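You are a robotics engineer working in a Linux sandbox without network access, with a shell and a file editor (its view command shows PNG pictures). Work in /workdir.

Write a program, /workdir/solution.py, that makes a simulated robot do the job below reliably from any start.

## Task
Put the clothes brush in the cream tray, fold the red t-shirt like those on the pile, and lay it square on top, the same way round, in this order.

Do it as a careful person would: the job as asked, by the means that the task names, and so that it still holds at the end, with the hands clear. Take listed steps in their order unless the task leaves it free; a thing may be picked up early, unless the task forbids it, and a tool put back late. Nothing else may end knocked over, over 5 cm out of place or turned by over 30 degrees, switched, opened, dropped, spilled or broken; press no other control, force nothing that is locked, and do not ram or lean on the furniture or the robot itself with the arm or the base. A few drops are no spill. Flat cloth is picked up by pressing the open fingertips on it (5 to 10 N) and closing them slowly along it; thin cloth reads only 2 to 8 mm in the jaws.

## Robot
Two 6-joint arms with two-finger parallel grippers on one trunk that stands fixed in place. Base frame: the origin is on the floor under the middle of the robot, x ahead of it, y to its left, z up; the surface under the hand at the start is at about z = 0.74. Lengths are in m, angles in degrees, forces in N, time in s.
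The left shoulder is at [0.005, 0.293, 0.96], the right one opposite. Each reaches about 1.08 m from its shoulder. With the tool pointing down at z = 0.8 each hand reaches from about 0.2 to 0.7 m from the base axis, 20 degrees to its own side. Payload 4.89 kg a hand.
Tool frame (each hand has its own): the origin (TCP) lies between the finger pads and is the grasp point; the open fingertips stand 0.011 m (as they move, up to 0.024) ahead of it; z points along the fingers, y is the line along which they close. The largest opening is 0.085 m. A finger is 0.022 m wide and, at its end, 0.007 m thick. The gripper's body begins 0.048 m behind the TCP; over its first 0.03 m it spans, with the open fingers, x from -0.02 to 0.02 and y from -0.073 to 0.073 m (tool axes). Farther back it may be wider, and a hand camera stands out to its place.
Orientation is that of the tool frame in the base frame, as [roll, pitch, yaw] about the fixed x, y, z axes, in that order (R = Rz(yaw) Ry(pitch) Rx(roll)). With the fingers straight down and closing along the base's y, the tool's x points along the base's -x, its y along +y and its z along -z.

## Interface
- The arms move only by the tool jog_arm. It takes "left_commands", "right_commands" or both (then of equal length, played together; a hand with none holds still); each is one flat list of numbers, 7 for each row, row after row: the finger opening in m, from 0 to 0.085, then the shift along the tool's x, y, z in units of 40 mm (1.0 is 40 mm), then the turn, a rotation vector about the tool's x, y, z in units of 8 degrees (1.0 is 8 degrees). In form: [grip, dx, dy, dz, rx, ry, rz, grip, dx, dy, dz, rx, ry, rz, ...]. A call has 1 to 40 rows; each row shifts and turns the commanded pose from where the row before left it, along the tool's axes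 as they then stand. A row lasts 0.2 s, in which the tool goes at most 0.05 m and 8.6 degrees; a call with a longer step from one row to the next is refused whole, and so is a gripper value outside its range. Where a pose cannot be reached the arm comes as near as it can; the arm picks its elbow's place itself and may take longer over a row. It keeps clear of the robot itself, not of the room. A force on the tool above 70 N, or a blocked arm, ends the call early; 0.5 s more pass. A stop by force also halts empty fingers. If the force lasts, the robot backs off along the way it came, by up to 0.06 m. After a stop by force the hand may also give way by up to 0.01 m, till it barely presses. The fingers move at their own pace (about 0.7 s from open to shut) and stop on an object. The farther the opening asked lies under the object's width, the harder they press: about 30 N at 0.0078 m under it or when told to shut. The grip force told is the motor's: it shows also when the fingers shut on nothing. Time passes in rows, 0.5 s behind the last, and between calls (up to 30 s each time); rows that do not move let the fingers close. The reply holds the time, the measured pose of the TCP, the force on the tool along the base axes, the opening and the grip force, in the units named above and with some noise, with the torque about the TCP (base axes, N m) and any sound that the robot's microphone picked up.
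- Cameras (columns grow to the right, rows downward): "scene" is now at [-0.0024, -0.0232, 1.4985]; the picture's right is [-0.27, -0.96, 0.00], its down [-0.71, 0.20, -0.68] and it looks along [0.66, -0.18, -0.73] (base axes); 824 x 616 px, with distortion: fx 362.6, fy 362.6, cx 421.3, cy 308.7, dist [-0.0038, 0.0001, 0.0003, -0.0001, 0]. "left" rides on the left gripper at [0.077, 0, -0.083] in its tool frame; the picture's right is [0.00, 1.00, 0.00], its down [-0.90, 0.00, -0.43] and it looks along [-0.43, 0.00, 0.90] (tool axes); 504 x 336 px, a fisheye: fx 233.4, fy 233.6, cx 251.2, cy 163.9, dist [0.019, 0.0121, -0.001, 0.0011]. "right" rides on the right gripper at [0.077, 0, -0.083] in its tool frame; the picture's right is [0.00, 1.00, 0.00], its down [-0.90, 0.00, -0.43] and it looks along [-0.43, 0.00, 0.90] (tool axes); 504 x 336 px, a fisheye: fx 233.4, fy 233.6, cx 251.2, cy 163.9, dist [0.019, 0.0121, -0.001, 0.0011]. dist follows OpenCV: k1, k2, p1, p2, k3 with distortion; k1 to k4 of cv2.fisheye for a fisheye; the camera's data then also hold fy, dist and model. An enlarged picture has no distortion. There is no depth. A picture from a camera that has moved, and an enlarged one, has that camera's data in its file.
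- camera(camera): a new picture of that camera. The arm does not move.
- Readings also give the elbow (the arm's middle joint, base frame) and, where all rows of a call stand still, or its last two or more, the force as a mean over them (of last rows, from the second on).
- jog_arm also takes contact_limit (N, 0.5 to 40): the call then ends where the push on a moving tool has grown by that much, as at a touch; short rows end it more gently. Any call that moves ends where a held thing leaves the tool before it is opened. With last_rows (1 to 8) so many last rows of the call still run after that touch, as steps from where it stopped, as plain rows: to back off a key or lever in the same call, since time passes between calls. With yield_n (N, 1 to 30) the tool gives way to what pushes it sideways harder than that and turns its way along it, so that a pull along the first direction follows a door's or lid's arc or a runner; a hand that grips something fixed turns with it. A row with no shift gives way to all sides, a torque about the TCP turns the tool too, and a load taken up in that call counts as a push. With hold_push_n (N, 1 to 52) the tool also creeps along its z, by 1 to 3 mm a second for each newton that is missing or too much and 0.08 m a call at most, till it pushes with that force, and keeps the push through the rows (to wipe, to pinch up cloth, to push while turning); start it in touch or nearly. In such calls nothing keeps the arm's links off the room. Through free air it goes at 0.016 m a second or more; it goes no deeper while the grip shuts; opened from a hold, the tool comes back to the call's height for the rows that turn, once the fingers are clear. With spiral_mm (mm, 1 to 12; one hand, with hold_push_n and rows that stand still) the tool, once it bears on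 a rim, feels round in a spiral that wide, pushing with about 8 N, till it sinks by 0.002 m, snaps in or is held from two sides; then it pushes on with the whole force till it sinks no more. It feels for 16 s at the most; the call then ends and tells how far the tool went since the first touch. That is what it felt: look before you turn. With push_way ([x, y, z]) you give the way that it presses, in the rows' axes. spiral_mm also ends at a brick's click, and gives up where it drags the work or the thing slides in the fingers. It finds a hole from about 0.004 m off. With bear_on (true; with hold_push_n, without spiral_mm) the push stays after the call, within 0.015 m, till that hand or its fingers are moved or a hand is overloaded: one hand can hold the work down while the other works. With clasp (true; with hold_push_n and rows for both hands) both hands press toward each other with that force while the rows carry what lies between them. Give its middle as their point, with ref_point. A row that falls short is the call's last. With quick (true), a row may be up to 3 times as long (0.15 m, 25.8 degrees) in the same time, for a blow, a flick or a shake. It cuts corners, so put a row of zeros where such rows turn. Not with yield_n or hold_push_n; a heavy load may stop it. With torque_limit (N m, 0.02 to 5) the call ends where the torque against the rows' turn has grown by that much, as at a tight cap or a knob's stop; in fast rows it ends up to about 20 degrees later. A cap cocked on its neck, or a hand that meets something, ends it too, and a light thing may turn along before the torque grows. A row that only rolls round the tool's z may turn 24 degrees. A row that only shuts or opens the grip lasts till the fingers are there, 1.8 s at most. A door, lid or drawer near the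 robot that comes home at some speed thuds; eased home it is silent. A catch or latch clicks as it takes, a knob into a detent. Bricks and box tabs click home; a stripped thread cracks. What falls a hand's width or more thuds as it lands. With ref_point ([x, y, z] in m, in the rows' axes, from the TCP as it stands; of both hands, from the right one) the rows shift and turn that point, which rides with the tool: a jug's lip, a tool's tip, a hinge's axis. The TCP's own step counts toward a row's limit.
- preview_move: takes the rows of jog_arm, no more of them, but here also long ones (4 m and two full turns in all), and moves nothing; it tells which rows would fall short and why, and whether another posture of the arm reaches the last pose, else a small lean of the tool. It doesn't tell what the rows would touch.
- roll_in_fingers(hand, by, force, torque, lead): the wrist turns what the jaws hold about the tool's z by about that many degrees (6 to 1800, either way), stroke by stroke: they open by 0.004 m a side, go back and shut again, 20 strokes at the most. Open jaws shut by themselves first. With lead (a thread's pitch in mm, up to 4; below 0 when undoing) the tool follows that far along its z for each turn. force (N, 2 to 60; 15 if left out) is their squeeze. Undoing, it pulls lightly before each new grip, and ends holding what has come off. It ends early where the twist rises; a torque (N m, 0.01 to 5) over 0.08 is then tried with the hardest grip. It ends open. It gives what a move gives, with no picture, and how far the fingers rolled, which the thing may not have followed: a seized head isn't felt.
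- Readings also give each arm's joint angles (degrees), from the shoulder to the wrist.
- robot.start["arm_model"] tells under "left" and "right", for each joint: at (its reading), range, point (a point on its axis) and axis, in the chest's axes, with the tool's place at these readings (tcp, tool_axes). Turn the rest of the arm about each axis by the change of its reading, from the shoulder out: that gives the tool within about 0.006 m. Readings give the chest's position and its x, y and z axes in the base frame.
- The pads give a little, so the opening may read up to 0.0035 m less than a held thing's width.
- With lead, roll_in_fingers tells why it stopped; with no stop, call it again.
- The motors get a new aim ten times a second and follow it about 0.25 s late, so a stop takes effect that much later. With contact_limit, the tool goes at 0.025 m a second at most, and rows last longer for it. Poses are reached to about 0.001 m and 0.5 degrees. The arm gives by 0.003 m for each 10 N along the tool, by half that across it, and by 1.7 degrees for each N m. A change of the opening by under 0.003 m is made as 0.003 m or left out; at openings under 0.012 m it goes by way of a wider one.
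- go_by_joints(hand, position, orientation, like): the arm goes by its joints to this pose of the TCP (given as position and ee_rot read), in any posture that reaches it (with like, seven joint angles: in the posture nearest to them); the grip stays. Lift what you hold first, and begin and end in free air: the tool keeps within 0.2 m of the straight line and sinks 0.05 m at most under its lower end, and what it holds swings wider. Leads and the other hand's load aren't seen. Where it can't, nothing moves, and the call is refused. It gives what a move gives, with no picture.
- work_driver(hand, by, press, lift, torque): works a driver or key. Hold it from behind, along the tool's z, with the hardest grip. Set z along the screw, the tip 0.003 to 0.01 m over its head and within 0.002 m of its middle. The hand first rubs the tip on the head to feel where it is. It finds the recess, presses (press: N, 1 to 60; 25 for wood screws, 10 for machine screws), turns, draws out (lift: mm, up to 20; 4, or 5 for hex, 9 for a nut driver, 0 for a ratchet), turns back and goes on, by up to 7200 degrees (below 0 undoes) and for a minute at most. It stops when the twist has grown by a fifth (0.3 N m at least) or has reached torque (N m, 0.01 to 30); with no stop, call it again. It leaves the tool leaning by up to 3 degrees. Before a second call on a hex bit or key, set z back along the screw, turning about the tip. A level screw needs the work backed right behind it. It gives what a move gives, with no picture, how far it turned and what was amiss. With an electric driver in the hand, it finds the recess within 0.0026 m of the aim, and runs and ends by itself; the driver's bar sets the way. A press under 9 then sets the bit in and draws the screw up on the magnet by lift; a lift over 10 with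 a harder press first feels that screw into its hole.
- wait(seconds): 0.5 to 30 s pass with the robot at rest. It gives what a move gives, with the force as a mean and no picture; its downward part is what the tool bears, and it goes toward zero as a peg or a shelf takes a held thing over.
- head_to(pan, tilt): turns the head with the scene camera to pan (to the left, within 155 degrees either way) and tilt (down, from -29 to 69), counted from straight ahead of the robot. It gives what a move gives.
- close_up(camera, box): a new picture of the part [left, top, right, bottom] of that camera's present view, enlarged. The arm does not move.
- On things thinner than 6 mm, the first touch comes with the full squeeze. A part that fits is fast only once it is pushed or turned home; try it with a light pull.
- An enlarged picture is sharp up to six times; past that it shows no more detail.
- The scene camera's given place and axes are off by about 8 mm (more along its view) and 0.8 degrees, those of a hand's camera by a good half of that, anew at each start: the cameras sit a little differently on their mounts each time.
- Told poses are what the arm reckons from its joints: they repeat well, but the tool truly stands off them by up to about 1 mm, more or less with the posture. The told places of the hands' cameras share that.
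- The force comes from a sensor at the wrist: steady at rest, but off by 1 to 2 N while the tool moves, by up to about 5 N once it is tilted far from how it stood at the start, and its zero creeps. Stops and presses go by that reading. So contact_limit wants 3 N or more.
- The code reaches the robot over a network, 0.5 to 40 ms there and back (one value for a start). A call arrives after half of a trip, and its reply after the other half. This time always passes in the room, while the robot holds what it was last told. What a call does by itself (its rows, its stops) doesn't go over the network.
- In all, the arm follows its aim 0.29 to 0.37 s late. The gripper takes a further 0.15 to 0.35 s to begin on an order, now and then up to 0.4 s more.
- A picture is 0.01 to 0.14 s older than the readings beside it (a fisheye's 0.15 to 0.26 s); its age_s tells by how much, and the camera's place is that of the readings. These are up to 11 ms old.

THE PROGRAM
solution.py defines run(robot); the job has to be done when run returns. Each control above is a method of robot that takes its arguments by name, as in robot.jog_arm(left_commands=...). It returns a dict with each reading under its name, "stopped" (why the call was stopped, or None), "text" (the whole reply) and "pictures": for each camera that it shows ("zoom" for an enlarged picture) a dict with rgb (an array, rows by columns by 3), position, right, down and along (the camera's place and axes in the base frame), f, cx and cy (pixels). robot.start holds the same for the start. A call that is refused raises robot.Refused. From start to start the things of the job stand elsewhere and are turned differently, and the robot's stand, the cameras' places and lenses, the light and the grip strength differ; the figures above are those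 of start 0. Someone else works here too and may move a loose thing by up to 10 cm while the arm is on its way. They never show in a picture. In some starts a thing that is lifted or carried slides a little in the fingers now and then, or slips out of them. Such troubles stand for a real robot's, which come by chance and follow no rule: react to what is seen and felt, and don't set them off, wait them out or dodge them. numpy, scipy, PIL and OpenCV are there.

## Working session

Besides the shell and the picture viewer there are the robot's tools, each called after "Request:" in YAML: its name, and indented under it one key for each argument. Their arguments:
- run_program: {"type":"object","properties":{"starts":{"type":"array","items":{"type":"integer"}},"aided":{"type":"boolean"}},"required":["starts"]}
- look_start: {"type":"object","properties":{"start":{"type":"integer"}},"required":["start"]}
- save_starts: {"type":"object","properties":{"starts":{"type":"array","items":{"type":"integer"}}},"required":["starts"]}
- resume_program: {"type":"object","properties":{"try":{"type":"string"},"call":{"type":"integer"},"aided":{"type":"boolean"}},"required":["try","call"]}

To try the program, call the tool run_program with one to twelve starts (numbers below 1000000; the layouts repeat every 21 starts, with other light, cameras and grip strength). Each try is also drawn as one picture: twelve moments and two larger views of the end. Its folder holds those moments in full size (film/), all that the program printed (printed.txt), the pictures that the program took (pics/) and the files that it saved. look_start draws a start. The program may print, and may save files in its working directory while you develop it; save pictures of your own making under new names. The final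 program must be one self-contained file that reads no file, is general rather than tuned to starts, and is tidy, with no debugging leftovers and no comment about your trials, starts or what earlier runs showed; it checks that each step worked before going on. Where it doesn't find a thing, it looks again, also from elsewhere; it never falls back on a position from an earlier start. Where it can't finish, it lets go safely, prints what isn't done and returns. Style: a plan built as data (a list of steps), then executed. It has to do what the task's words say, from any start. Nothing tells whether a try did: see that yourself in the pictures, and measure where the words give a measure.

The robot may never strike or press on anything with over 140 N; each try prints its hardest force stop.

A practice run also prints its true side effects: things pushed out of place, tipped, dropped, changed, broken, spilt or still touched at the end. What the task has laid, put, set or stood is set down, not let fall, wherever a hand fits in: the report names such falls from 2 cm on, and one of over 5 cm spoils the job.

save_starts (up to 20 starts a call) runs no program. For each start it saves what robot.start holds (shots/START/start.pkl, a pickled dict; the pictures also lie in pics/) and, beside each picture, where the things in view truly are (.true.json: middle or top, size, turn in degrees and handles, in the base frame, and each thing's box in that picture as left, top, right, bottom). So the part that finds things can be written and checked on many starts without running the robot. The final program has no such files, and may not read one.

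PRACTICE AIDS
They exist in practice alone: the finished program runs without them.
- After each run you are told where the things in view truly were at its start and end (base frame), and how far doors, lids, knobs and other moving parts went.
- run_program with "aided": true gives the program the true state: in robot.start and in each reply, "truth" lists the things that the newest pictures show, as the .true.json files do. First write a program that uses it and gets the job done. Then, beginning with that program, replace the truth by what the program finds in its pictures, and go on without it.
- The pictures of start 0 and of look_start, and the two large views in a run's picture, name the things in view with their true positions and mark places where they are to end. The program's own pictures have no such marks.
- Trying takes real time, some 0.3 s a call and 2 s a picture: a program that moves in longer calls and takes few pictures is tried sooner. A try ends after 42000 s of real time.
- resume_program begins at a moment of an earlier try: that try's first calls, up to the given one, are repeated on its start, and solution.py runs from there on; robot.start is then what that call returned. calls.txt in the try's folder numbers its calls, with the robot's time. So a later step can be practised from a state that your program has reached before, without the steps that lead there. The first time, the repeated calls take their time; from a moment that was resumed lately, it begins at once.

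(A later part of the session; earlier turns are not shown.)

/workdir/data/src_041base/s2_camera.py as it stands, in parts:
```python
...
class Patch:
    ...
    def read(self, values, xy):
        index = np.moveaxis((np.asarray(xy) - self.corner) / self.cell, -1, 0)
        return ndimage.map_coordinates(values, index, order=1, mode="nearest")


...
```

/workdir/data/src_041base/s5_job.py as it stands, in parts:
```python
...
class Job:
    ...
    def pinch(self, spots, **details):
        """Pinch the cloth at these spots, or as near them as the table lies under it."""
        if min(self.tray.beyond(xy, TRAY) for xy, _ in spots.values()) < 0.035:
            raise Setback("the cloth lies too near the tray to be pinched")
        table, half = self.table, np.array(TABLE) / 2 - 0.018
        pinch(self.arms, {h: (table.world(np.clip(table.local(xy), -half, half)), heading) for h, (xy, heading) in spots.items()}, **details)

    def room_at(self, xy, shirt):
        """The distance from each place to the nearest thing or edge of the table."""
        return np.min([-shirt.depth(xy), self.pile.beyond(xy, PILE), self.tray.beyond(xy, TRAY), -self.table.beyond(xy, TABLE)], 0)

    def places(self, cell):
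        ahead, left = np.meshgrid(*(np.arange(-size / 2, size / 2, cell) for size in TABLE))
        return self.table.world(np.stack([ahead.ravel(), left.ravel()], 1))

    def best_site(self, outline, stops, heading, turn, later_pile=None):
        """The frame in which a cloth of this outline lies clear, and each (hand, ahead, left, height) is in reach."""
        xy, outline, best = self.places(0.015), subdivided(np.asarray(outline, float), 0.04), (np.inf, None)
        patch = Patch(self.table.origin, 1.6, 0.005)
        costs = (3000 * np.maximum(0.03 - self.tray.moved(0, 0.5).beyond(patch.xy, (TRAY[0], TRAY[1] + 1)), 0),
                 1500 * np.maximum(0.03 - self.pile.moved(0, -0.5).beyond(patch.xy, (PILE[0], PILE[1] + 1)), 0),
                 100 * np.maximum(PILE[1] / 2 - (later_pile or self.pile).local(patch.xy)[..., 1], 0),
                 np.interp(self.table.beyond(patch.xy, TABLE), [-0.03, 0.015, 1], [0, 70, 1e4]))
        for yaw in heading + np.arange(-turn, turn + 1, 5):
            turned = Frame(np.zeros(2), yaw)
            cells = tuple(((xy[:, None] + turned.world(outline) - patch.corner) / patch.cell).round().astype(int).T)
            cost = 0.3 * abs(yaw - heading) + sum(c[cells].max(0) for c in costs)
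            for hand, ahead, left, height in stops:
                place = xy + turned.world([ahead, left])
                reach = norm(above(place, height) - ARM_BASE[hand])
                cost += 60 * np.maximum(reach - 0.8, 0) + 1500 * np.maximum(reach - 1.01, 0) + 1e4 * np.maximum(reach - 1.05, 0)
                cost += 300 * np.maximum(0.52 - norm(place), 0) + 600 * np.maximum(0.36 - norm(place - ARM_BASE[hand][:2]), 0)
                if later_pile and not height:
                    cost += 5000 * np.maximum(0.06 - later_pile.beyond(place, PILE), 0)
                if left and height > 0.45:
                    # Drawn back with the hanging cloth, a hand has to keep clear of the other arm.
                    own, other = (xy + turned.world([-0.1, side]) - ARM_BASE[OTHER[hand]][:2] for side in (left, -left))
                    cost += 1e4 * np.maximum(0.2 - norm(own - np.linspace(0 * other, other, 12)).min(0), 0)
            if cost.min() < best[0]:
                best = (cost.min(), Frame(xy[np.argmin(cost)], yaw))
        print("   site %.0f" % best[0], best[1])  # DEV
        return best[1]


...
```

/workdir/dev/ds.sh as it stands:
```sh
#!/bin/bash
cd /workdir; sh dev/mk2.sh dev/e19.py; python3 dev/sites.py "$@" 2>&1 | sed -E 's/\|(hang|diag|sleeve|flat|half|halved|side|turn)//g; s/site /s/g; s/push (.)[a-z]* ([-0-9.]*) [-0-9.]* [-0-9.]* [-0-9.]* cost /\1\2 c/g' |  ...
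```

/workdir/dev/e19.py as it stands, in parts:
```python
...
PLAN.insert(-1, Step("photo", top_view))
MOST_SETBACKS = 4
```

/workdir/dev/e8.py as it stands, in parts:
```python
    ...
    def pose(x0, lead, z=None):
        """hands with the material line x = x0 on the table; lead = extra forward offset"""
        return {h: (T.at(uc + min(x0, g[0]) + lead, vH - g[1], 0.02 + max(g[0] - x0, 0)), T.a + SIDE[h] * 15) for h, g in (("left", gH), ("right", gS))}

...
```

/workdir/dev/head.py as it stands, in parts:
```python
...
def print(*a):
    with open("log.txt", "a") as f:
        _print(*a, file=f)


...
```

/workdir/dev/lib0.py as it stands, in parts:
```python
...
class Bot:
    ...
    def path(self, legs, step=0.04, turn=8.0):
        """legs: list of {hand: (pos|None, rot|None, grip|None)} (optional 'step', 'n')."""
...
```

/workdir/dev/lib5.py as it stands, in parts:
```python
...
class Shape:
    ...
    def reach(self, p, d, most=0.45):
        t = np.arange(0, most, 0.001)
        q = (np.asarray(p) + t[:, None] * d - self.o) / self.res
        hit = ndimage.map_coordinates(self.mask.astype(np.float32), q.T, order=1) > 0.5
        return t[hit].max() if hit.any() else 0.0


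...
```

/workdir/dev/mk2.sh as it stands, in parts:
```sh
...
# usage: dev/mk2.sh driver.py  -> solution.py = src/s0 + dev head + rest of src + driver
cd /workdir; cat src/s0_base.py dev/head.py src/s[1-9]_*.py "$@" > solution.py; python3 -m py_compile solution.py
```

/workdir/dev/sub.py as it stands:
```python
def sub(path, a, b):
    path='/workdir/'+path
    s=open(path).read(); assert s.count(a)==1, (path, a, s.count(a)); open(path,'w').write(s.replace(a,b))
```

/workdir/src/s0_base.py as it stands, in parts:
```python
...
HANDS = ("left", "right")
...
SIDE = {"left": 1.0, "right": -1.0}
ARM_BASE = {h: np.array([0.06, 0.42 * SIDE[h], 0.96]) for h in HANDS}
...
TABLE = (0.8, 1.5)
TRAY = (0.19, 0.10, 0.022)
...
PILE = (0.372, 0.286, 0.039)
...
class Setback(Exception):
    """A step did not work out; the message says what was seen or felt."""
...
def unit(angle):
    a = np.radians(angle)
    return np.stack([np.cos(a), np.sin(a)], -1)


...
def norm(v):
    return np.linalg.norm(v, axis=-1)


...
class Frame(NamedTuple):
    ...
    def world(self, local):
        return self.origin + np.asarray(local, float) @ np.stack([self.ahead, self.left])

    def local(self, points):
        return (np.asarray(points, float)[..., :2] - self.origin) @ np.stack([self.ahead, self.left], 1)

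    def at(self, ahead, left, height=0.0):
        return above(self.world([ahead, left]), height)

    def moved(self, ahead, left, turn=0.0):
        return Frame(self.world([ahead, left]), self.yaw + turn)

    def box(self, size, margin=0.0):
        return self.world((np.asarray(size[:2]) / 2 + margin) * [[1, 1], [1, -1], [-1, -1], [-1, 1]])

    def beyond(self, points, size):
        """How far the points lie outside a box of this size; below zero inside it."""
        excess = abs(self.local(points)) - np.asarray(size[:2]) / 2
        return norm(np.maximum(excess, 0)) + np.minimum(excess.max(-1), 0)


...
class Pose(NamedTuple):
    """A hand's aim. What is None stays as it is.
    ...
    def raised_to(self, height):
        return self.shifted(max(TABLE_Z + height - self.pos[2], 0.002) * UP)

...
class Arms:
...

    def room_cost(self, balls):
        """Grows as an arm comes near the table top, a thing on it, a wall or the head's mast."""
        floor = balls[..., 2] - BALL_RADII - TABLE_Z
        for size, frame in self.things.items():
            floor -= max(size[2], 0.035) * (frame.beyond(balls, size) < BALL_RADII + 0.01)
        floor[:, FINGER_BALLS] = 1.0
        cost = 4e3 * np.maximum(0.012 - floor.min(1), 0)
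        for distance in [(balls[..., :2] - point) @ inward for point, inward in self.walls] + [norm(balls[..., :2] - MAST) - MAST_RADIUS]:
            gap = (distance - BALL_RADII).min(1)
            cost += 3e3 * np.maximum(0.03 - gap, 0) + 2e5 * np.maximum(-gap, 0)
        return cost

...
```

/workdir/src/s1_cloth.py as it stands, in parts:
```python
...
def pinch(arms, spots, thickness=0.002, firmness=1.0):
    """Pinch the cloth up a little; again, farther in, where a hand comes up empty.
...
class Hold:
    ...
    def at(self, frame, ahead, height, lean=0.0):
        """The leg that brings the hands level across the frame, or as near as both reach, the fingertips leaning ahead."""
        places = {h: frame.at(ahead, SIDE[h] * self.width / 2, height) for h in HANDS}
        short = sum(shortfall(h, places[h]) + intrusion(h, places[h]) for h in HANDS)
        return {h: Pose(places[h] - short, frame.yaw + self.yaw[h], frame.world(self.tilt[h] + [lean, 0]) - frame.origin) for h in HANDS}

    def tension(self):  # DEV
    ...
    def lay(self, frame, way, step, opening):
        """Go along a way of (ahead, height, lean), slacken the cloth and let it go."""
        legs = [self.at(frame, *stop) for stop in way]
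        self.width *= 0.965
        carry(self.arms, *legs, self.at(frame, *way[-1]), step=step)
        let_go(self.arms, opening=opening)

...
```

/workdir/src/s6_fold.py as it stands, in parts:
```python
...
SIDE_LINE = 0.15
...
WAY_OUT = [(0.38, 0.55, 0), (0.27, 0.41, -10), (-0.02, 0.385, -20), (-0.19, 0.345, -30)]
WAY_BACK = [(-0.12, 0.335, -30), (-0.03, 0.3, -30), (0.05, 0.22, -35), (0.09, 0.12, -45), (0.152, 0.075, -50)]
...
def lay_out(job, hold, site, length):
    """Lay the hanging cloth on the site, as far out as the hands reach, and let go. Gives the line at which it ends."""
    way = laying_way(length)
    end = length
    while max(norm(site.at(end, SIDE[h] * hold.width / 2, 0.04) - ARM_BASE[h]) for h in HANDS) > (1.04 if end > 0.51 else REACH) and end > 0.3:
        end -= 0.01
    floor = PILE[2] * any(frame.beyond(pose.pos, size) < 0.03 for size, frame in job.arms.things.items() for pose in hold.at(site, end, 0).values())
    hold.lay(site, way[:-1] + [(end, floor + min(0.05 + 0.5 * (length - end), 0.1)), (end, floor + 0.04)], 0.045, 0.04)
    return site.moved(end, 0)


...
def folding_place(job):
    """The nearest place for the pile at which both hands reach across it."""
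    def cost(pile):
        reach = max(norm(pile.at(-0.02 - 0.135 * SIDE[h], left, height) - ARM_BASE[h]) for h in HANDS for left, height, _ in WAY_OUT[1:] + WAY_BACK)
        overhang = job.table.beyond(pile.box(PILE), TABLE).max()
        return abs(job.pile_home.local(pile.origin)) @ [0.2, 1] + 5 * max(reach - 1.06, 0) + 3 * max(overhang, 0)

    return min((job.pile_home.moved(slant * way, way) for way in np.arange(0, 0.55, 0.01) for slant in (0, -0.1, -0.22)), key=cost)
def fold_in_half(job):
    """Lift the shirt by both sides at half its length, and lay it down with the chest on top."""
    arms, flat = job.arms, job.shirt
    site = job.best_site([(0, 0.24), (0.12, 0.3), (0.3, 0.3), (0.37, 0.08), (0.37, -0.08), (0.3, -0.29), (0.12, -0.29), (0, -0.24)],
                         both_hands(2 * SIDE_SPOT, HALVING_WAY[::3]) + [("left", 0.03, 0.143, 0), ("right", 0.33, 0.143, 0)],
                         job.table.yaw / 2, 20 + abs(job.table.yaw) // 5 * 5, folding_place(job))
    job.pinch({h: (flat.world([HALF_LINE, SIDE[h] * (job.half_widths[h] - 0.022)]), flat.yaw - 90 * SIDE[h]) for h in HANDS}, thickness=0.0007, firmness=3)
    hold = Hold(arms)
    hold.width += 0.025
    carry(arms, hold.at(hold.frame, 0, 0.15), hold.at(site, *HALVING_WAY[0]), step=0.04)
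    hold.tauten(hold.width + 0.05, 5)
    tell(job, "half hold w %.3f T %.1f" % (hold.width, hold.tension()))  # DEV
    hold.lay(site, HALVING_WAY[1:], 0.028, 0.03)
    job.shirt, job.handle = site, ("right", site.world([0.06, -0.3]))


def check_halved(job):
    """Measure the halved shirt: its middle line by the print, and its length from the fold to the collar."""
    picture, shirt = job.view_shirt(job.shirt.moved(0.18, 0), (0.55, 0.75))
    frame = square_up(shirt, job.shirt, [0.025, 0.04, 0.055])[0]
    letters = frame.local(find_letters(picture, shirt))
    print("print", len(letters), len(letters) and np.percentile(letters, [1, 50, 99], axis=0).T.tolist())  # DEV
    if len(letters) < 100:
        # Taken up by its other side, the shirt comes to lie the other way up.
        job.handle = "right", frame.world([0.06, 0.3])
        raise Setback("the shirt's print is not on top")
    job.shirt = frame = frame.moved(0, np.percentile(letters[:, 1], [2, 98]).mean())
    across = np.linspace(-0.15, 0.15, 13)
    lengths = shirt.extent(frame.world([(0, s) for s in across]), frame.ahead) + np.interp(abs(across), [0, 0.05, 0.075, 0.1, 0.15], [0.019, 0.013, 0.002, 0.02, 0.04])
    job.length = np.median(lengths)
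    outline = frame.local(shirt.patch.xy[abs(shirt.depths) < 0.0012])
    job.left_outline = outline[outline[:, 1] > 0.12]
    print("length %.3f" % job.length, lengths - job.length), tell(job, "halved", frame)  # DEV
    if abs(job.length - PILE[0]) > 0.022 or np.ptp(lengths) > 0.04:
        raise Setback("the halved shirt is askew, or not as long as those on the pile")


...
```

View /tmp/m.png

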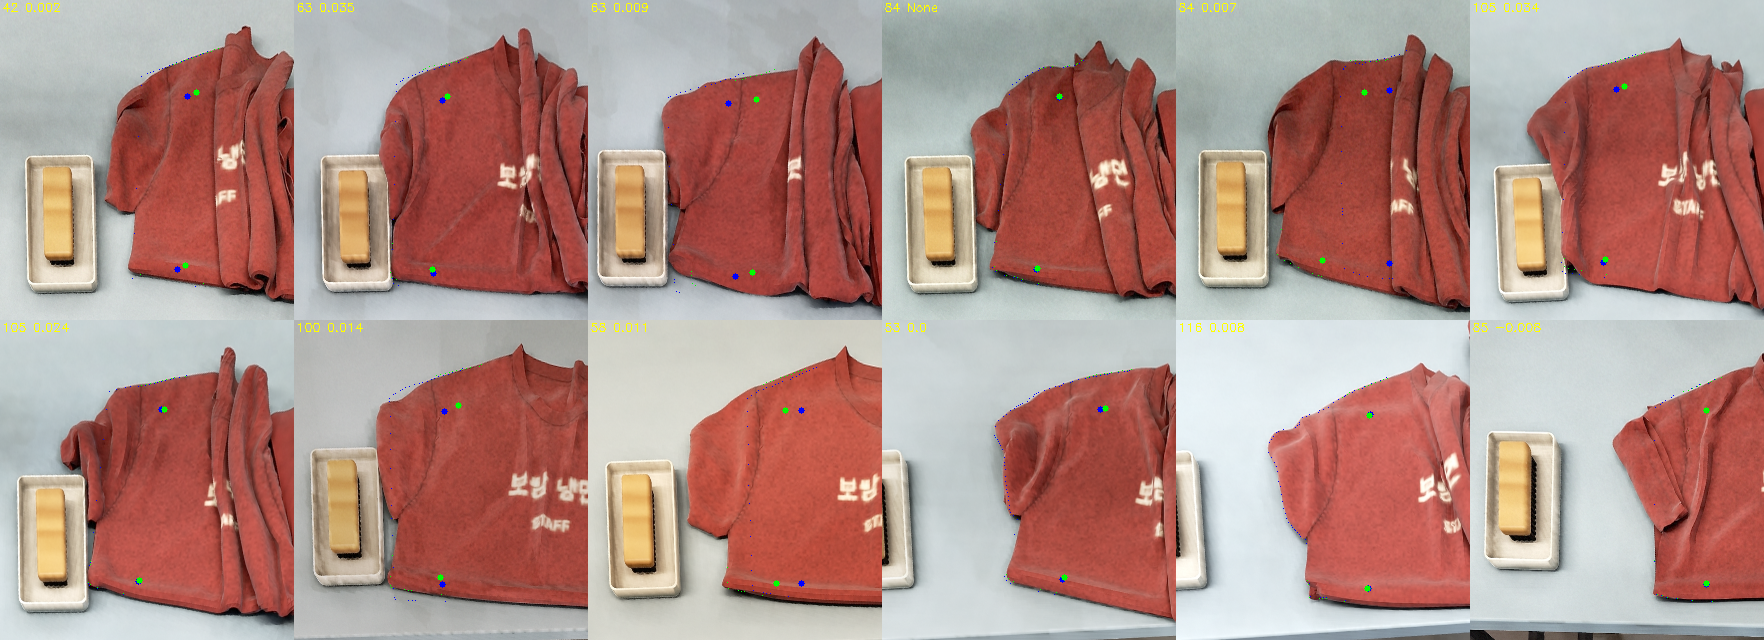

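```bash
cd /workdir && python3 - <<'F'
import sys; sys.path.insert(0,'dev')
from sub import sub
sub('src/s6_fold.py','job.left_outline = outline[outline[:, 1] > 0.12]','job.left_outline = outline[(outline[:, 1] > 0.12) & ((outline[:, 1] < 0.19) | (outline[:, 0] < 0.06))]')
sub('src/s6_fold.py','''    floor = PILE[2] * any(frame.beyond(pose.pos, size) < 0.03 for size, frame in job.arms.things.items() for pose in hold.at(site, end, 0).values())
    hold.lay(site, way[:-1] + [(end, floor + min(0.05 + 0.5 * (length - end), 0.1)), (end, floor + 0.04)], 0.045, 0.04)
''','''    hold.lay(site, way[:-1] + [(end, min(0.05 + 0.5 * (length - end), 0.1)), (end, 0.04)], 0.045, 0.04)
''')
sub('src/s1_cloth.py','''        return {h: Pose(places[h] - short, frame.yaw + self.yaw[h], frame.world(self.tilt[h] + [lean, 0]) - frame.origin) for h in HANDS}
''','''        poses = {h: Pose(places[h] - short, frame.yaw + self.yaw[h], frame.world(self.tilt[h] + [lean, 0]) - frame.origin) for h in HANDS}
        return {h: pose.raised_to(0.073) if self.arms.over_a_thing(pose.pos) and height < 0.073 else pose for h, pose in poses.items()}
''')
sub('src/s0_base.py','''    def room_cost(self, balls):''','''    def over_a_thing(self, point):
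        return any(frame.beyond(point, size) < 0.04 for size, frame in self.things.items())

    def room_cost(self, balls):''')
sub('src/s5_job.py','''        costs = (3000 * np.maximum(0.03 - self.tray.moved(0, 0.5).beyond(patch.xy, (TRAY[0], TRAY[1] + 1)), 0),
''','''        costs = (3000 * np.clip(0.03 - self.tray.moved(0, 0.5).beyond(patch.xy, (TRAY[0], TRAY[1] + 1)), 0, 0.022 if later_pile else 1),
''')
sub('src/s5_job.py','''100 * np.maximum(PILE[1] / 2 - (later_pile or self.pile).local(patch.xy)[..., 1], 0),''','''np.interp(PILE[1] / 2 - (later_pile or self.pile).local(patch.xy)[..., 1], [0, 0.22, 1.22], [0, 22, 1000]),''')
sub('src/s5_job.py','''np.maximum(0.06 - later_pile.beyond(place, PILE), 0)''','''np.maximum(0.06 - np.minimum(later_pile.beyond(place, PILE), self.tray.beyond(place, TRAY) - 0.015), 0)''')
sub('src/s6_fold.py','''        reach = max(norm(pile.at(-0.02 - 0.135 * SIDE[h], left, height) - ARM_BASE[h]) for h in HANDS for left, height, _ in WAY_OUT[1:] + WAY_BACK)
        overhang = job.table.beyond(pile.box(PILE), TABLE).max()
        return abs(job.pile_home.local(pile.origin)) @ [0.2, 1] + 5 * max(reach - 1.06, 0) + 3 * max(overhang, 0)
''','''        stops = {h: np.array([pile.at(-0.02 - 0.135 * SIDE[h], left, height) for left, height, _ in WAY_OUT[1:] + WAY_BACK]) for h in HANDS}
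        too_far = max(norm(stops[h] - ARM_BASE[h]).max() for h in HANDS) - 1.06
        by_shoulder = 0.24 - stops["left"][:, 0].min()
        overhang = job.table.beyond(pile.box(PILE), TABLE).max()
        return abs(job.pile_home.local(pile.origin)) @ [0.2, 1] + np.maximum([too_far, by_shoulder, overhang], 0) @ [5, 3, 3]
''')
sub('src/s5_job.py','''        """Pinch the cloth at these spots, or as near them as the table lies under it."""
        if min(self.tray.beyond(xy, TRAY) for xy, _ in spots.values()) < 0.035:
            raise Setback("the cloth lies too near the tray to be pinched")
        table, half = self.table, np.array(TABLE) / 2 - 0.018
        pinch(self.arms, {h: (table.world(np.clip(table.local(xy), -half, half)), heading) for h, (xy, heading) in spots.items()}, **details)
''','''        """Pinch the cloth at these spots, or as near them as the bare table lies under it."""
        table, half = self.table, np.array(TABLE) / 2 - 0.018

        def on_bare_table(xy, heading):
            for place in xy + np.arange(0, 0.031, 0.005)[:, None] * unit(heading):
                if self.tray.beyond(place, TRAY) > 0.035:
                    return table.world(np.clip(table.local(place), -half, half)), heading
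            raise Setback("the cloth lies too near the tray to be pinched")

        pinch(self.arms, {h: on_bare_table(*spot) for h, spot in spots.items()}, **details)
''')
F
sh dev/cmp.sh; cut -c1-200 /tmp/after.txt; cp /tmp/m.png /tmp/all.png; sh dev/ds.sh 0 210 7 217 11 221; python3 -c "
import cv2;i=cv2.imread('/tmp/m.png');cv2.imwrite('/tmp/m.png',cv2.resize(i,None,fx=1.4,fy=1.4))"
```

```text
0 [(2, [0.03, 0.11, 5.0])]
7 [(2, [-0.02, -0.02, 0.0])]
11 [(2, [-0.01, 0.06, -5.0])]
16 [(2, [0.02, 0.0, 0.0])]
0 t 204 s0|s11|s30|e0.46,0.00|s27|e0.56,0.00|s117|r0.400 c34|ov-0.07,-0.07|r-0.400 c4 {}
1 t 197 s11|s7|s107|e0.46,0.00|s50|e0.50,0.00|s100|r0.100 c23|ov-0.22,-0.23|l-0.100 c3 {}
2 t 183 s5|s0|s24|e0.46,0.00|s14|e0.58,0.00|s40|ov-0.38,-0.30 {}
3 t 206 r-0.168 c4|s0|s6|s21|e0.46,0.00|s22|e0.58,0.00|s42|r0.288 c19|ov-0.11,-0.10|r-0.120 c4 {}
4 t 202 s8|s9|s45|e0.46,0.00|s43|e0.52,0.00|s55|r0.280 c36|ov-0.10,-0.08|r-0.280 c4 {}
5 t 184 s6|s0|s23|e0.46,0.00|s13|e0.58,0.00|s44|ov-0.40,-0.30 {}
6 t 204 r-0.151 c4|s12|s15|s42|e0.46,0.00|s141|e0.51,0.00|s122|r0.211 c24|ov-0.19,-0.16|l-0.060 c3 {}
7 t 220 r-0.068 c2|s10|s206|s117|e0.46,0.00|s474|e0.50,0.00|s375|r0.358 c20|gap19@20/21|gap23@0/21|ov-0.15,0.19|r-0.290 c4 {}
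8 t 205 r-0.079 c4|s1|s2|s17|e0.46,0.00|s23|e0.57,0.00|s36|r0.199 c14|ov-0.19,-0.19|l-0.120 c3 {}
9 t 197 s5|s3|s18|e0.46,0.00|s30|e0.57,0.00|s37|r0.130 c33|ov-0.32,-0.20|r-0.130 c4 {}
10 t 205 r-0.096 c8|s7|s7|s22|e0.46,0.00|s42|e0.53,0.00|s53|r0.236 c29|ov-0.17,-0.11|r-0.140 c15 {}
11 t 210 r-0.079 c3|s15|s9|s93|e0.46,0.00|s141|e0.50,0.00|s188|r0.329 c103|ov0.01,-0.11|r-0.250 c4 {}
12 t 202 r-0.209 c4|s6|s0|s48|e0.46,0.00|s22|e0.56,0.00|s90|r0.209 c58|gap22@18/25|gap20@5/11|ov-0.08,-0.22 {}
13 t 206 r-0.124 c4|s2|s6|s18|e0.46,0.00|s32|e0.57,0.00|s42|r0.234 c27|ov-0.24,-0.14|r-0.110 c4 {}
14 t 200 r-0.199 c4|s0|s1|s17|e0.46,0.00|s3|e0.58,0.00|s29|r0.199 c13|ov-0.30,-0.21 {}
15 t 205 r-0.101 c4|s1|s0|s19|e0.46,0.00|s17|e0.58,0.00|s36|r0.201 c24|ov-0.18,-0.20|l-0.100 c3 {}
16 t 209 r-0.140 c4|s4|s7|s23|e0.46,0.00|s34|e0.54,0.00|s56|r0.320 c26|ov-0.07,-0.06|r-0.180 c4 {}
17 t 202 l-0.130 c4|gap21@1/11|s15|s4|s47|e0.46,0.00|s83|e0.51,0.00|s150|r0.130 c28|ov-0.21,-0.18 {}
18 t 198 s7|s8|s61|e0.46,0.00|s46|e0.52,0.00|s78|r0.170 c34|ov-0.14,-0.22|l-0.170 c3 {}
19 t 208 l-0.064 c4|s0|s0|s17|e0.46,0.00|s4|e0.58,0.00|s27|r0.134 c18|ov-0.25,-0.24|l-0.070 c3 {}
0 t 204 s0|s11|s30|e0.46,0.00|s27|e0.56,0.00|s117|r0.400 c34|ov-0.07,-0.07|r-0.400 c4 {}
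210 t 205 s1|s12|s29|e0.46,0.00|s31|e0.58,0.00|s116|r0.400 c34|ov-0.08,-0.08|r-0.400 c4 {}
7 t 220 r-0.068 c2|s10|s206|s117|e0.46,0.00|s474|e0.50,0.00|s375|r0.358 c20|gap19@20/21|gap23@0/21|ov-0.15,0.19|r-0.290 c4 {}
217 t 216 r-0.068 c2|s9|s149|s120|e0.46,0.00|s426|e0.50,0.00|s344|r0.358 c12|gap20@20/21|ov-0.15,0.18|r-0.290 c4 {}
11 t 210 r-0.079 c3|s15|s9|s93|e0.46,0.00|s141|e0.50,0.00|s188|r0.329 c103|ov0.01,-0.11|r-0.250 c4 {}
221 t 210 r-0.069 c3|s13|s7|s110|e0.46,0.00|s116|e0.50,0.00|s153|r0.319 c138|ov-0.00,-0.10|r-0.250 c4 {}
```

View /tmp/m.png

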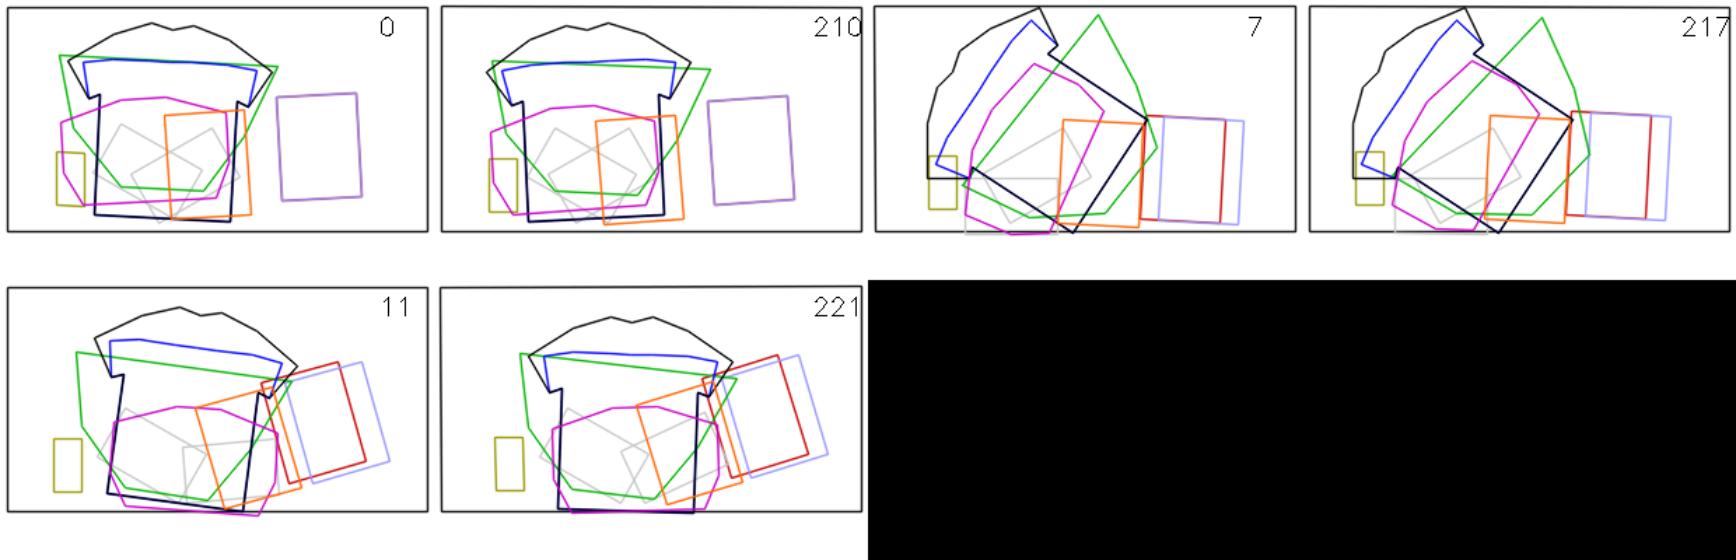

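```bash
cd /workdir && python3 - <<'F'
import sys; sys.path.insert(0,'dev')
from sub import sub
sub('src/s6_fold.py','("right", 0.33, 0.143, 0)]','("right", 0.29, 0.143, 0)]')
sub('src/s5_job.py','self.tray.beyond(place, TRAY) - 0.015), 0)','self.tray.beyond(place, TRAY) - 0.01), 0)')
F
sh dev/cmp.sh; sh dev/ds.sh 0 210 7 217; grep -h "gap\|site" /tmp/log7.txt /tmp/log217.txt | tail -12| cut -c1-200; python3 -c "
import cv2;i=cv2.imread('/tmp/m.png');cv2.imwrite('/tmp/m.png',cv2.resize(i,None,fx=1.4,fy=1.4))"
```

```text
0 [(2, [0.02, 0.12, 5.0])]
2 [(2, [0.02, -0.0, 0.0])]
5 [(2, [0.05, -0.03, 5.0])]
7 [(2, [-0.01, 0.01, -5.0])]
10 [(2, [0.0, 0.03, 0.0])]
11 [(2, [-0.01, 0.09, -5.0])]
12 [(2, [0.05, -0.04, 15.0])]
16 [(2, [0.02, 0.0, 0.0])]
18 [(2, [0.02, 0.01, 0.0])]
0 t 204 s0|s11|s30|e0.46,0.00|s27|e0.56,0.00|s113|r0.400 c34|ov-0.09,-0.09|r-0.400 c4 {}
210 t 205 s1|s12|s29|e0.46,0.00|s31|e0.58,0.00|s114|r0.400 c34|ov-0.08,-0.08|r-0.400 c4 {}
7 t 215 r-0.068 c2|s10|s206|s117|e0.46,0.00|s474|e0.50,0.00|s276|r0.358 c19|gap20@20/21|ov-0.17,0.16|r-0.290 c4 {}
217 t 217 r-0.068 c2|s9|s149|s120|e0.46,0.00|s426|e0.50,0.00|s243|gap20@2/5|r0.358 c12|gap19@20/21|gap23@0/21|ov-0.17,0.18|r-0.290 c4 {}
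   site 117 Frame(origin=array([ 0.393, -0.651]), yaw=10)
   site 474 Frame(origin=array([ 0.454, -0.605]), yaw=15)
   site 276 Frame(origin=array([ 0.554, -0.493]), yaw=19.25)
-- gap20@20/21 [([0.24, -0.61, 1.07], -45, [-23.0, -75.0]), ([0.43, -0.79, 1.08], -44, [-29.0, -53.0])]
   site 9 Frame(origin=array([ 0.63 , -0.316]), yaw=-101.5)
   site 149 Frame(origin=array([ 0.525, -0.344]), yaw=48.5)
   site 120 Frame(origin=array([ 0.363, -0.64 ]), yaw=5)
   site 426 Frame(origin=array([ 0.445, -0.593]), yaw=15)
   site 243 Frame(origin=array([ 0.567, -0.5  ]), yaw=24.25)
-- gap20@2/5 [([0.45, -0.26, 0.8], -66, [47.0, -12.0]), ([0.66, -0.72, 0.81], -66, [35.0, 16.0])]
-- gap19@20/21 [([0.24, -0.6, 1.07], -210, [-24.0, -74.0]), ([0.43, -0.79, 1.08], -45, [-29.0, -53.0])]
-- gap23@0/21 [([0.25, -0.59, 1.07], -209, [-24.0, -73.0]), ([0.43, -0.78, 1.08], -45, [-27.0, -47.0])]
```

View /tmp/m.png

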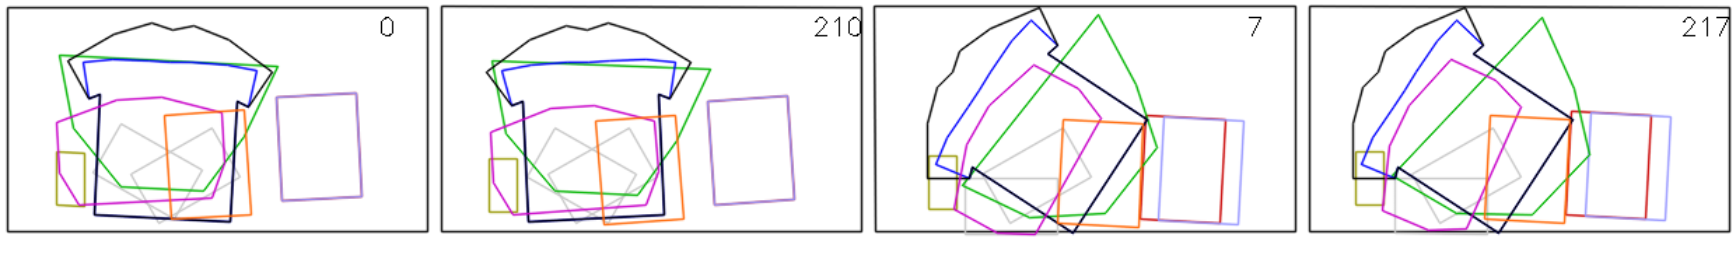

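```bash
cd /workdir && python3 - <<'F'
import sys; sys.path.insert(0,'dev')
from sub import sub
sub('src/s6_fold.py','("right", 0.29, 0.143, 0)]','("right", 0.33, 0.143, 0)]')
sub('src/s6_fold.py','20 + abs(job.table.yaw) // 5 * 5, folding_place(job))','20 + abs(job.table.yaw) // 5 * 5, folding_place(job), [(0.025, SIDE_LINE), (0.29, SIDE_LINE)])')
sub('src/s5_job.py','''                if later_pile and not height:
                    cost += 5000 * np.maximum(0.06 - np.minimum(later_pile.beyond(place, PILE), self.tray.beyond(place, TRAY) - 0.01), 0)
''','')
sub('src/s5_job.py','''            for hand, ahead, left, height in stops:
''','''            for place in (xy + turned.world(spot) for spot in later_pinches):
                cost += 5000 * np.maximum(0.06 - np.minimum(later_pile.beyond(place, PILE), self.tray.beyond(place, TRAY)), 0)
            for hand, ahead, left, height in stops:
''')
sub('src/s5_job.py','''turn, later_pile=None):
        """The frame in which a cloth of this outline lies clear, and each (hand, ahead, left, height) is in reach."""''','''turn, later_pile=None, later_pinches=()):
        """The frame in which a cloth of this outline lies clear, and each (hand, ahead, left, height) is in reach.

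        To keep off the pile's later place, the cloth may rest on the tray, but not where it will be pinched.
        """''')
F
sh dev/cmp.sh; sh dev/ds.sh 0 210 7 217; grep -h "gap\|site" /tmp/log7.txt /tmp/log217.txt | tail -12| cut -c1-200
cat > /tmp/hal.py <<'F'
import re,glob,numpy as np
D=[]
for f in sorted(glob.glob('/workdir/data/03[578]/*/log.txt')):
    for m in re.finditer(r'== fold_in_half[^=]*?site \d+ Frame\(origin=array\(\[ *([-\d.]+) *, *([-\d.]+) *\]\), yaw=([-\d.]+)\)(?:(?!== ).)*== check_halved[^\n]*\n *squared Frame\(origin=array\(\[ *([-\d.]+) *, *([-\d.]+) *\]\), yaw=([-\d.]+)\).*?\nprint \d+ (\[\[.*?\]\])',open(f).read(),re.S):
        a=[float(x) for x in m.groups()[:6]]; y=np.radians(a[2]); d=np.subtract(a[3:5],a[:2]); p=eval(m[7])
        D.append((d@[np.cos(y),np.sin(y)],d@[-np.sin(y),np.cos(y)]+(p[1][0]+p[1][2])/2,a[5]-a[2]))
print(len(D),np.percentile(D,[5,25,50,75,95],axis=0).round(3))
F
python3 /tmp/hal.py
```

```text
0 [(2, [0.02, 0.12, 5.0])]
7 [(2, [-0.01, 0.01, -5.0])]
11 [(2, [-0.01, 0.06, -5.0])]
16 [(2, [0.02, 0.0, 0.0])]
0 t 204 s0|s11|s30|e0.46,0.00|s27|e0.56,0.00|s115|r0.400 c34|ov-0.09,-0.09|r-0.400 c4 {}
210 t 205 s1|s12|s29|e0.46,0.00|s31|e0.58,0.00|s116|r0.400 c34|ov-0.08,-0.08|r-0.400 c4 {}
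7 t 215 r-0.068 c2|s10|s206|s117|e0.46,0.00|s474|e0.50,0.00|s276|r0.358 c19|gap20@20/21|ov-0.17,0.16|r-0.290 c4 {}
217 t 216 r-0.068 c2|s9|s149|s120|e0.46,0.00|s426|e0.50,0.00|s247|r0.358 c12|gap20@20/21|ov-0.18,0.15|r-0.290 c4 {}
   site 10 Frame(origin=array([ 0.649, -0.317]), yaw=-101.5)
   site 206 Frame(origin=array([ 0.545, -0.344]), yaw=48.5)
   site 117 Frame(origin=array([ 0.393, -0.651]), yaw=10)
   site 474 Frame(origin=array([ 0.454, -0.605]), yaw=15)
   site 276 Frame(origin=array([ 0.554, -0.493]), yaw=19.25)
-- gap20@20/21 [([0.24, -0.61, 1.07], -45, [-23.0, -75.0]), ([0.43, -0.79, 1.08], -44, [-29.0, -53.0])]
   site 9 Frame(origin=array([ 0.63 , -0.316]), yaw=-101.5)
   site 149 Frame(origin=array([ 0.525, -0.344]), yaw=48.5)
   site 120 Frame(origin=array([ 0.363, -0.64 ]), yaw=5)
   site 426 Frame(origin=array([ 0.445, -0.593]), yaw=15)
   site 247 Frame(origin=array([ 0.544, -0.481]), yaw=19.25)
-- gap20@20/21 [([0.24, -0.61, 1.07], -44, [-23.0, -75.0]), ([0.43, -0.79, 1.08], -45, [-29.0, -53.0])]
36 [[ 0.006 -0.013 -1.579]
 [ 0.009 -0.004 -0.528]
 [ 0.01   0.006  0.   ]
 [ 0.012  0.011  0.775]
 [ 0.017  0.02   2.059]]
```

```bash
cd /workdir && python3 - <<'F'
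import sys; sys.path.insert(0,'dev')
from sub import sub
s=open('src/s5_job.py').read()
a=s[s.index('        table, half = self.table, np.array(TABLE) / 2 - 0.018\n'):s.index('    def room_at(')]
sub('src/s5_job.py',a,'''        def on_bare_table(xy):
            rim = self.tray.nearest(xy, TRAY)
            if norm(xy - rim) < 0.01:
                raise Setback("the cloth lies too near the tray to be pinched")
            return self.table.nearest(rim + (xy - rim) * max(0.035 / norm(xy - rim), 1), np.subtract(TABLE, 0.036))

        pinch(self.arms, {h: (on_bare_table(xy), heading) for h, (xy, heading) in spots.items()}, **details)

''')
sub('src/s0_base.py','''    def beyond(self, points, size):''','''    def nearest(self, point, size):
        """The place in a box of this size that lies nearest to the point."""
        half = np.asarray(size[:2]) / 2
        return self.world(np.clip(self.local(point), -half, half))

    def beyond(self, points, size):''')
F
sed -i 's/^MOST_SETBACKS = 4/MOST_SETBACKS = 1/' dev/e19.py; sh dev/ds.sh 0 7; sh dev/mk2.sh dev/e19.py; tail -3 solution.py
```

```text
0 t 204 s0|s11|s30|e0.46,0.00|s27|e0.56,0.00|s115|r0.400 c34|ov-0.09,-0.09|r-0.400 c4 {}
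7 t 215 r-0.068 c2|s10|s206|s117|e0.46,0.00|s474|e0.50,0.00|s276|r0.358 c19|gap20@20/21|ov-0.17,0.16|r-0.290 c4 {}

PLAN.insert(-1, Step("photo", top_view))
MOST_SETBACKS = 1
```

Request:
run_program:
  starts: [7,28,49,154,175,196,0,21,147,168]
  aided: true

```text
start 7: the program ran to its end; ended at 383 s after 199 calls; force stops 0; side effects: none; picture: runs/042_start7/film.png
truly, at the start (base frame, m): clothes brush middle [0.319, -0.737, 0.794], turned -124.0 degrees; staff tray top [0.831, -0.143, 0.744], turned -132.0 degrees; red t-shirt middle [0.698, -0.491, 0.781], its own corners (two of the hem, then the upper outer ends) [[0.639, -0.361, 0.742], [0.712, -0.479, 0.741], [0.583, -0.48, 0.743], [0.71, -0.387, 0.741]], the middle of its top edge [0.786, -0.601, 0.749], 13% lying open; folded red t-shirt middle [0.3, -0.812, 0.769], turned -135.0 degrees; folded red t-shirt middle [0.304, -0.833, 0.749], turned -138.0 degrees; cream tray middle [0.831, -0.143, 0.751], turned -132.0 degrees
truly, at the end (base frame, m): clothes brush middle [0.838, -0.139, 0.759], turned -132.0 degrees; staff tray top [0.831, -0.143, 0.744], turned -132.0 degrees; red t-shirt middle [0.281, -0.79, 0.79], its own corners (two of the hem, then the upper outer ends) [[0.395, -0.846, 0.781], [0.329, -0.913, 0.79], [0.351, -0.795, 0.78], [0.347, -0.839, 0.783]], the middle of its top edge [0.398, -0.944, 0.781], 31% lying open; cream tray middle [0.831, -0.143, 0.751], turned -132.0 degrees

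start 28: the program ran to its end; ended at 353 s after 177 calls; force stops 0; side effects: none; picture: runs/042_start28/film.png
truly, at the start (base frame, m): clothes brush middle [0.319, -0.737, 0.794], turned -124.0 degrees; staff tray top [0.831, -0.143, 0.744], turned -132.0 degrees; red t-shirt middle [0.698, -0.491, 0.781], its own corners (two of the hem, then the upper outer ends) [[0.639, -0.361, 0.742], [0.712, -0.479, 0.741], [0.583, -0.48, 0.743], [0.71, -0.387, 0.741]], the middle of its top edge [0.786, -0.601, 0.749], 13% lying open; folded red t-shirt middle [0.3, -0.812, 0.769], turned -135.0 degrees; folded red t-shirt middle [0.304, -0.833, 0.749], turned -138.0 degrees; cream tray middle [0.831, -0.143, 0.751], turned -132.0 degrees
truly, at the end (base frame, m): clothes brush middle [0.835, -0.143, 0.759], turned -132.0 degrees; staff tray top [0.831, -0.143, 0.744], turned -132.0 degrees; red t-shirt middle [0.281, -0.77, 0.789], its own corners (two of the hem, then the upper outer ends) [[0.414, -0.85, 0.788], [0.301, -0.861, 0.784], [0.348, -0.808, 0.783], [0.324, -0.822, 0.784]], the middle of its top edge [0.369, -0.923, 0.778], 31% lying open; cream tray middle [0.831, -0.143, 0.751], turned -132.0 degrees

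start 49: the program ran to its end; ended at 264 s after 138 calls; force stops 0; side effects: none; picture: runs/042_start49/film.png
truly, at the start (base frame, m): clothes brush middle [0.319, -0.737, 0.794], turned -124.0 degrees; staff tray top [0.831, -0.143, 0.744], turned -132.0 degrees; red t-shirt middle [0.698, -0.491, 0.781], its own corners (two of the hem, then the upper outer ends) [[0.639, -0.361, 0.742], [0.712, -0.479, 0.741], [0.583, -0.48, 0.743], [0.71, -0.387, 0.741]], the middle of its top edge [0.786, -0.601, 0.749], 13% lying open; folded red t-shirt middle [0.3, -0.812, 0.769], turned -135.0 degrees; folded red t-shirt middle [0.304, -0.833, 0.749], turned -138.0 degrees; cream tray middle [0.831, -0.143, 0.751], turned -132.0 degrees
truly, at the end (base frame, m): clothes brush middle [0.841, -0.143, 0.759], turned -132.0 degrees; staff tray top [0.831, -0.143, 0.744], turned -132.0 degrees; red t-shirt middle [0.758, -0.635, 0.747], its own corners (two of the hem, then the upper outer ends) [[0.522, -0.667, 0.745], [0.737, -0.942, 0.754], [0.656, -0.881, 0.742], [0.794, -0.227, 0.748]], the middle of its top edge [0.601, -0.52, 0.742], 52% lying open; cream tray middle [0.831, -0.143, 0.751], turned -132.0 degrees
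SETBACK open_out a sleeve lies under other cloth

start 154: the program ran to its end; ended at 356 s after 178 calls; force stops 0; side effects: none; picture: runs/042_start154/film.png
truly, at the start (base frame, m): clothes brush middle [0.319, -0.737, 0.794], turned -124.0 degrees; staff tray top [0.831, -0.143, 0.744], turned -132.0 degrees; red t-shirt middle [0.698, -0.491, 0.781], its own corners (two of the hem, then the upper outer ends) [[0.639, -0.361, 0.742], [0.712, -0.479, 0.741], [0.583, -0.48, 0.743], [0.71, -0.387, 0.741]], the middle of its top edge [0.786, -0.601, 0.749], 13% lying open; cream tray middle [0.831, -0.143, 0.751], turned -132.0 degrees
truly, at the end (base frame, m): clothes brush middle [0.838, -0.139, 0.759], turned -132.0 degrees; staff tray top [0.831, -0.143, 0.744], turned -132.0 degrees; red t-shirt middle [0.273, -0.791, 0.791], its own corners (two of the hem, then the upper outer ends) [[0.424, -0.824, 0.79], [0.262, -0.838, 0.798], [0.345, -0.794, 0.78], [0.338, -0.836, 0.79]], the middle of its top edge [0.428, -0.939, 0.78], 33% lying open; cream tray middle [0.831, -0.143, 0.751], turned -132.0 degrees

start 175: the program ran to its end; ended at 382 s after 195 calls; force stops 0; side effects: none; picture: runs/042_start175/film.png
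truly, at the start (base frame, m): clothes brush middle [0.319, -0.737, 0.794], turned -124.0 degrees; staff tray top [0.831, -0.143, 0.744], turned -132.0 degrees; red t-shirt middle [0.698, -0.491, 0.781], its own corners (two of the hem, then the upper outer ends) [[0.639, -0.361, 0.742], [0.712, -0.479, 0.741], [0.583, -0.48, 0.743], [0.71, -0.387, 0.741]], the middle of its top edge [0.786, -0.601, 0.749], 13% lying open; cream tray middle [0.831, -0.143, 0.751], turned -132.0 degrees
truly, at the end (base frame, m): clothes brush middle [0.838, -0.145, 0.759], turned -132.0 degrees; staff tray top [0.831, -0.143, 0.744], turned -132.0 degrees; red t-shirt middle [0.278, -0.792, 0.791], its own corners (two of the hem, then the upper outer ends) [[0.393, -0.852, 0.781], [0.32, -0.868, 0.785], [0.358, -0.803, 0.78], [0.343, -0.825, 0.788]], the middle of its top edge [0.424, -0.931, 0.781], 32% lying open; cream tray middle [0.831, -0.143, 0.751], turned -132.0 degrees

start 196: the program ran to its end; ended at 356 s after 173 calls; force stops 0; side effects: none; picture: runs/042_start196/film.png
truly, at the start (base frame, m): clothes brush middle [0.319, -0.737, 0.794], turned -124.0 degrees; staff tray top [0.831, -0.143, 0.744], turned -132.0 degrees; red t-shirt middle [0.698, -0.491, 0.781], its own corners (two of the hem, then the upper outer ends) [[0.639, -0.361, 0.742], [0.712, -0.479, 0.741], [0.583, -0.48, 0.743], [0.71, -0.387, 0.741]], the middle of its top edge [0.786, -0.601, 0.749], 13% lying open; folded red t-shirt middle [0.3, -0.812, 0.769], turned -135.0 degrees; folded red t-shirt middle [0.304, -0.833, 0.749], turned -138.0 degrees; cream tray middle [0.831, -0.143, 0.751], turned -132.0 degrees
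truly, at the end (base frame, m): clothes brush middle [0.842, -0.147, 0.759], turned -131.0 degrees; staff tray top [0.831, -0.143, 0.744], turned -132.0 degrees; red t-shirt middle [0.29, -0.802, 0.79], its own corners (two of the hem, then the upper outer ends) [[0.42, -0.863, 0.787], [0.33, -0.92, 0.783], [0.353, -0.825, 0.78], [0.344, -0.839, 0.785]], the middle of its top edge [0.421, -0.944, 0.781], 32% lying open; cream tray middle [0.831, -0.143, 0.751], turned -132.0 degrees

start 0: the program ran to its end; ended at 376 s after 200 calls; force stops 0; side effects: none; picture: runs/042_start0/film.png
truly, at the start (base frame, m): clothes brush middle [0.693, -0.649, 0.794], turned -73.0 degrees; staff tray top [0.581, 0.167, 0.744], turned -88.0 degrees; red t-shirt middle [0.716, -0.3, 0.781], its own corners (two of the hem, then the upper outer ends) [[0.573, -0.295, 0.742], [0.711, -0.282, 0.741], [0.653, -0.398, 0.743], [0.628, -0.243, 0.741]], the middle of its top edge [0.853, -0.272, 0.749], 13% lying open; cream tray middle [0.581, 0.167, 0.751], turned -88.0 degrees; folded red t-shirt middle [0.741, -0.711, 0.769], turned -83.0 degrees
truly, at the end (base frame, m): clothes brush middle [0.581, 0.166, 0.759], turned -88.0 degrees; staff tray top [0.581, 0.167, 0.744], turned -88.0 degrees; red t-shirt middle [0.709, -0.7, 0.79], its own corners (two of the hem, then the upper outer ends) [[0.829, -0.61, 0.786], [0.827, -0.718, 0.789], [0.755, -0.654, 0.78], [0.746, -0.667, 0.786]], the middle of its top edge [0.9, -0.658, 0.781], 31% lying open; cream tray middle [0.581, 0.167, 0.751], turned -88.0 degrees

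start 21: the program ran to its end; ended at 389 s after 191 calls; force stops 0; side effects: none; picture: runs/042_start21/film.png
truly, at the start (base frame, m): clothes brush middle [0.693, -0.649, 0.794], turned -73.0 degrees; staff tray top [0.581, 0.167, 0.744], turned -88.0 degrees; red t-shirt middle [0.716, -0.3, 0.781], its own corners (two of the hem, then the upper outer ends) [[0.573, -0.295, 0.742], [0.711, -0.283, 0.741], [0.653, -0.398, 0.743], [0.628, -0.243, 0.741]], the middle of its top edge [0.853, -0.272, 0.749], 13% lying open; cream tray middle [0.581, 0.167, 0.751], turned -88.0 degrees; folded red t-shirt middle [0.741, -0.711, 0.769], turned -83.0 degrees; folded red t-shirt middle [0.757, -0.713, 0.749], turned -86.0 degrees
truly, at the end (base frame, m): clothes brush middle [0.591, 0.171, 0.759], turned -87.0 degrees; staff tray top [0.581, 0.167, 0.744], turned -88.0 degrees; red t-shirt middle [0.719, -0.7, 0.79], its own corners (two of the hem, then the upper outer ends) [[0.842, -0.6, 0.788], [0.825, -0.716, 0.784], [0.756, -0.648, 0.78], [0.78, -0.661, 0.78]], the middle of its top edge [0.91, -0.661, 0.781], 32% lying open; cream tray middle [0.581, 0.167, 0.751], turned -88.0 degrees

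start 147: the program ran to its end; ended at 187 s after 112 calls; force stops 0; side effects: none; picture: runs/042_start147/film.png
truly, at the start (base frame, m): clothes brush middle [0.693, -0.649, 0.794], turned -73.0 degrees; staff tray top [0.581, 0.167, 0.744], turned -88.0 degrees; red t-shirt middle [0.716, -0.3, 0.781], its own corners (two of the hem, then the upper outer ends) [[0.573, -0.295, 0.742], [0.711, -0.283, 0.741], [0.653, -0.398, 0.743], [0.628, -0.243, 0.741]], the middle of its top edge [0.853, -0.272, 0.749], 13% lying open; cream tray middle [0.581, 0.167, 0.751], turned -88.0 degrees; folded red t-shirt middle [0.741, -0.711, 0.769], turned -83.0 degrees
truly, at the end (base frame, m): clothes brush middle [0.58, 0.167, 0.759], turned -88.0 degrees; staff tray top [0.581, 0.167, 0.744], turned -88.0 degrees; red t-shirt middle [0.638, -0.122, 0.764], its own corners (two of the hem, then the upper outer ends) [[0.582, -0.228, 0.759], [0.499, -0.219, 0.765], [0.509, -0.298, 0.741], [0.672, 0.079, 0.78]], the middle of its top edge [0.655, -0.014, 0.742], 22% lying open
SETBACK open_out the right hand has lost the shirt

start 168: the program ran to its end; ended at 338 s after 171 calls; force stops 0; side effects: none; picture: runs/042_start168/film.png
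truly, at the start (base frame, m): clothes brush middle [0.693, -0.649, 0.794], turned -73.0 degrees; staff tray top [0.581, 0.167, 0.744], turned -88.0 degrees; red t-shirt middle [0.716, -0.3, 0.781], its own corners (two of the hem, then the upper outer ends) [[0.573, -0.295, 0.742], [0.711, -0.283, 0.741], [0.653, -0.398, 0.743], [0.628, -0.243, 0.741]], the middle of its top edge [0.853, -0.272, 0.749], 13% lying open; cream tray middle [0.581, 0.167, 0.751], turned -88.0 degrees
truly, at the end (base frame, m): clothes brush middle [0.584, 0.17, 0.759], turned -88.0 degrees; staff tray top [0.581, 0.167, 0.744], turned -88.0 degrees; red t-shirt middle [0.711, -0.695, 0.79], its own corners (two of the hem, then the upper outer ends) [[0.84, -0.598, 0.788], [0.823, -0.712, 0.78], [0.74, -0.653, 0.78], [0.788, -0.661, 0.78]], the middle of its top edge [0.903, -0.651, 0.781], 32% lying open; cream tray middle [0.581, 0.167, 0.751], turned -88.0 degrees
```

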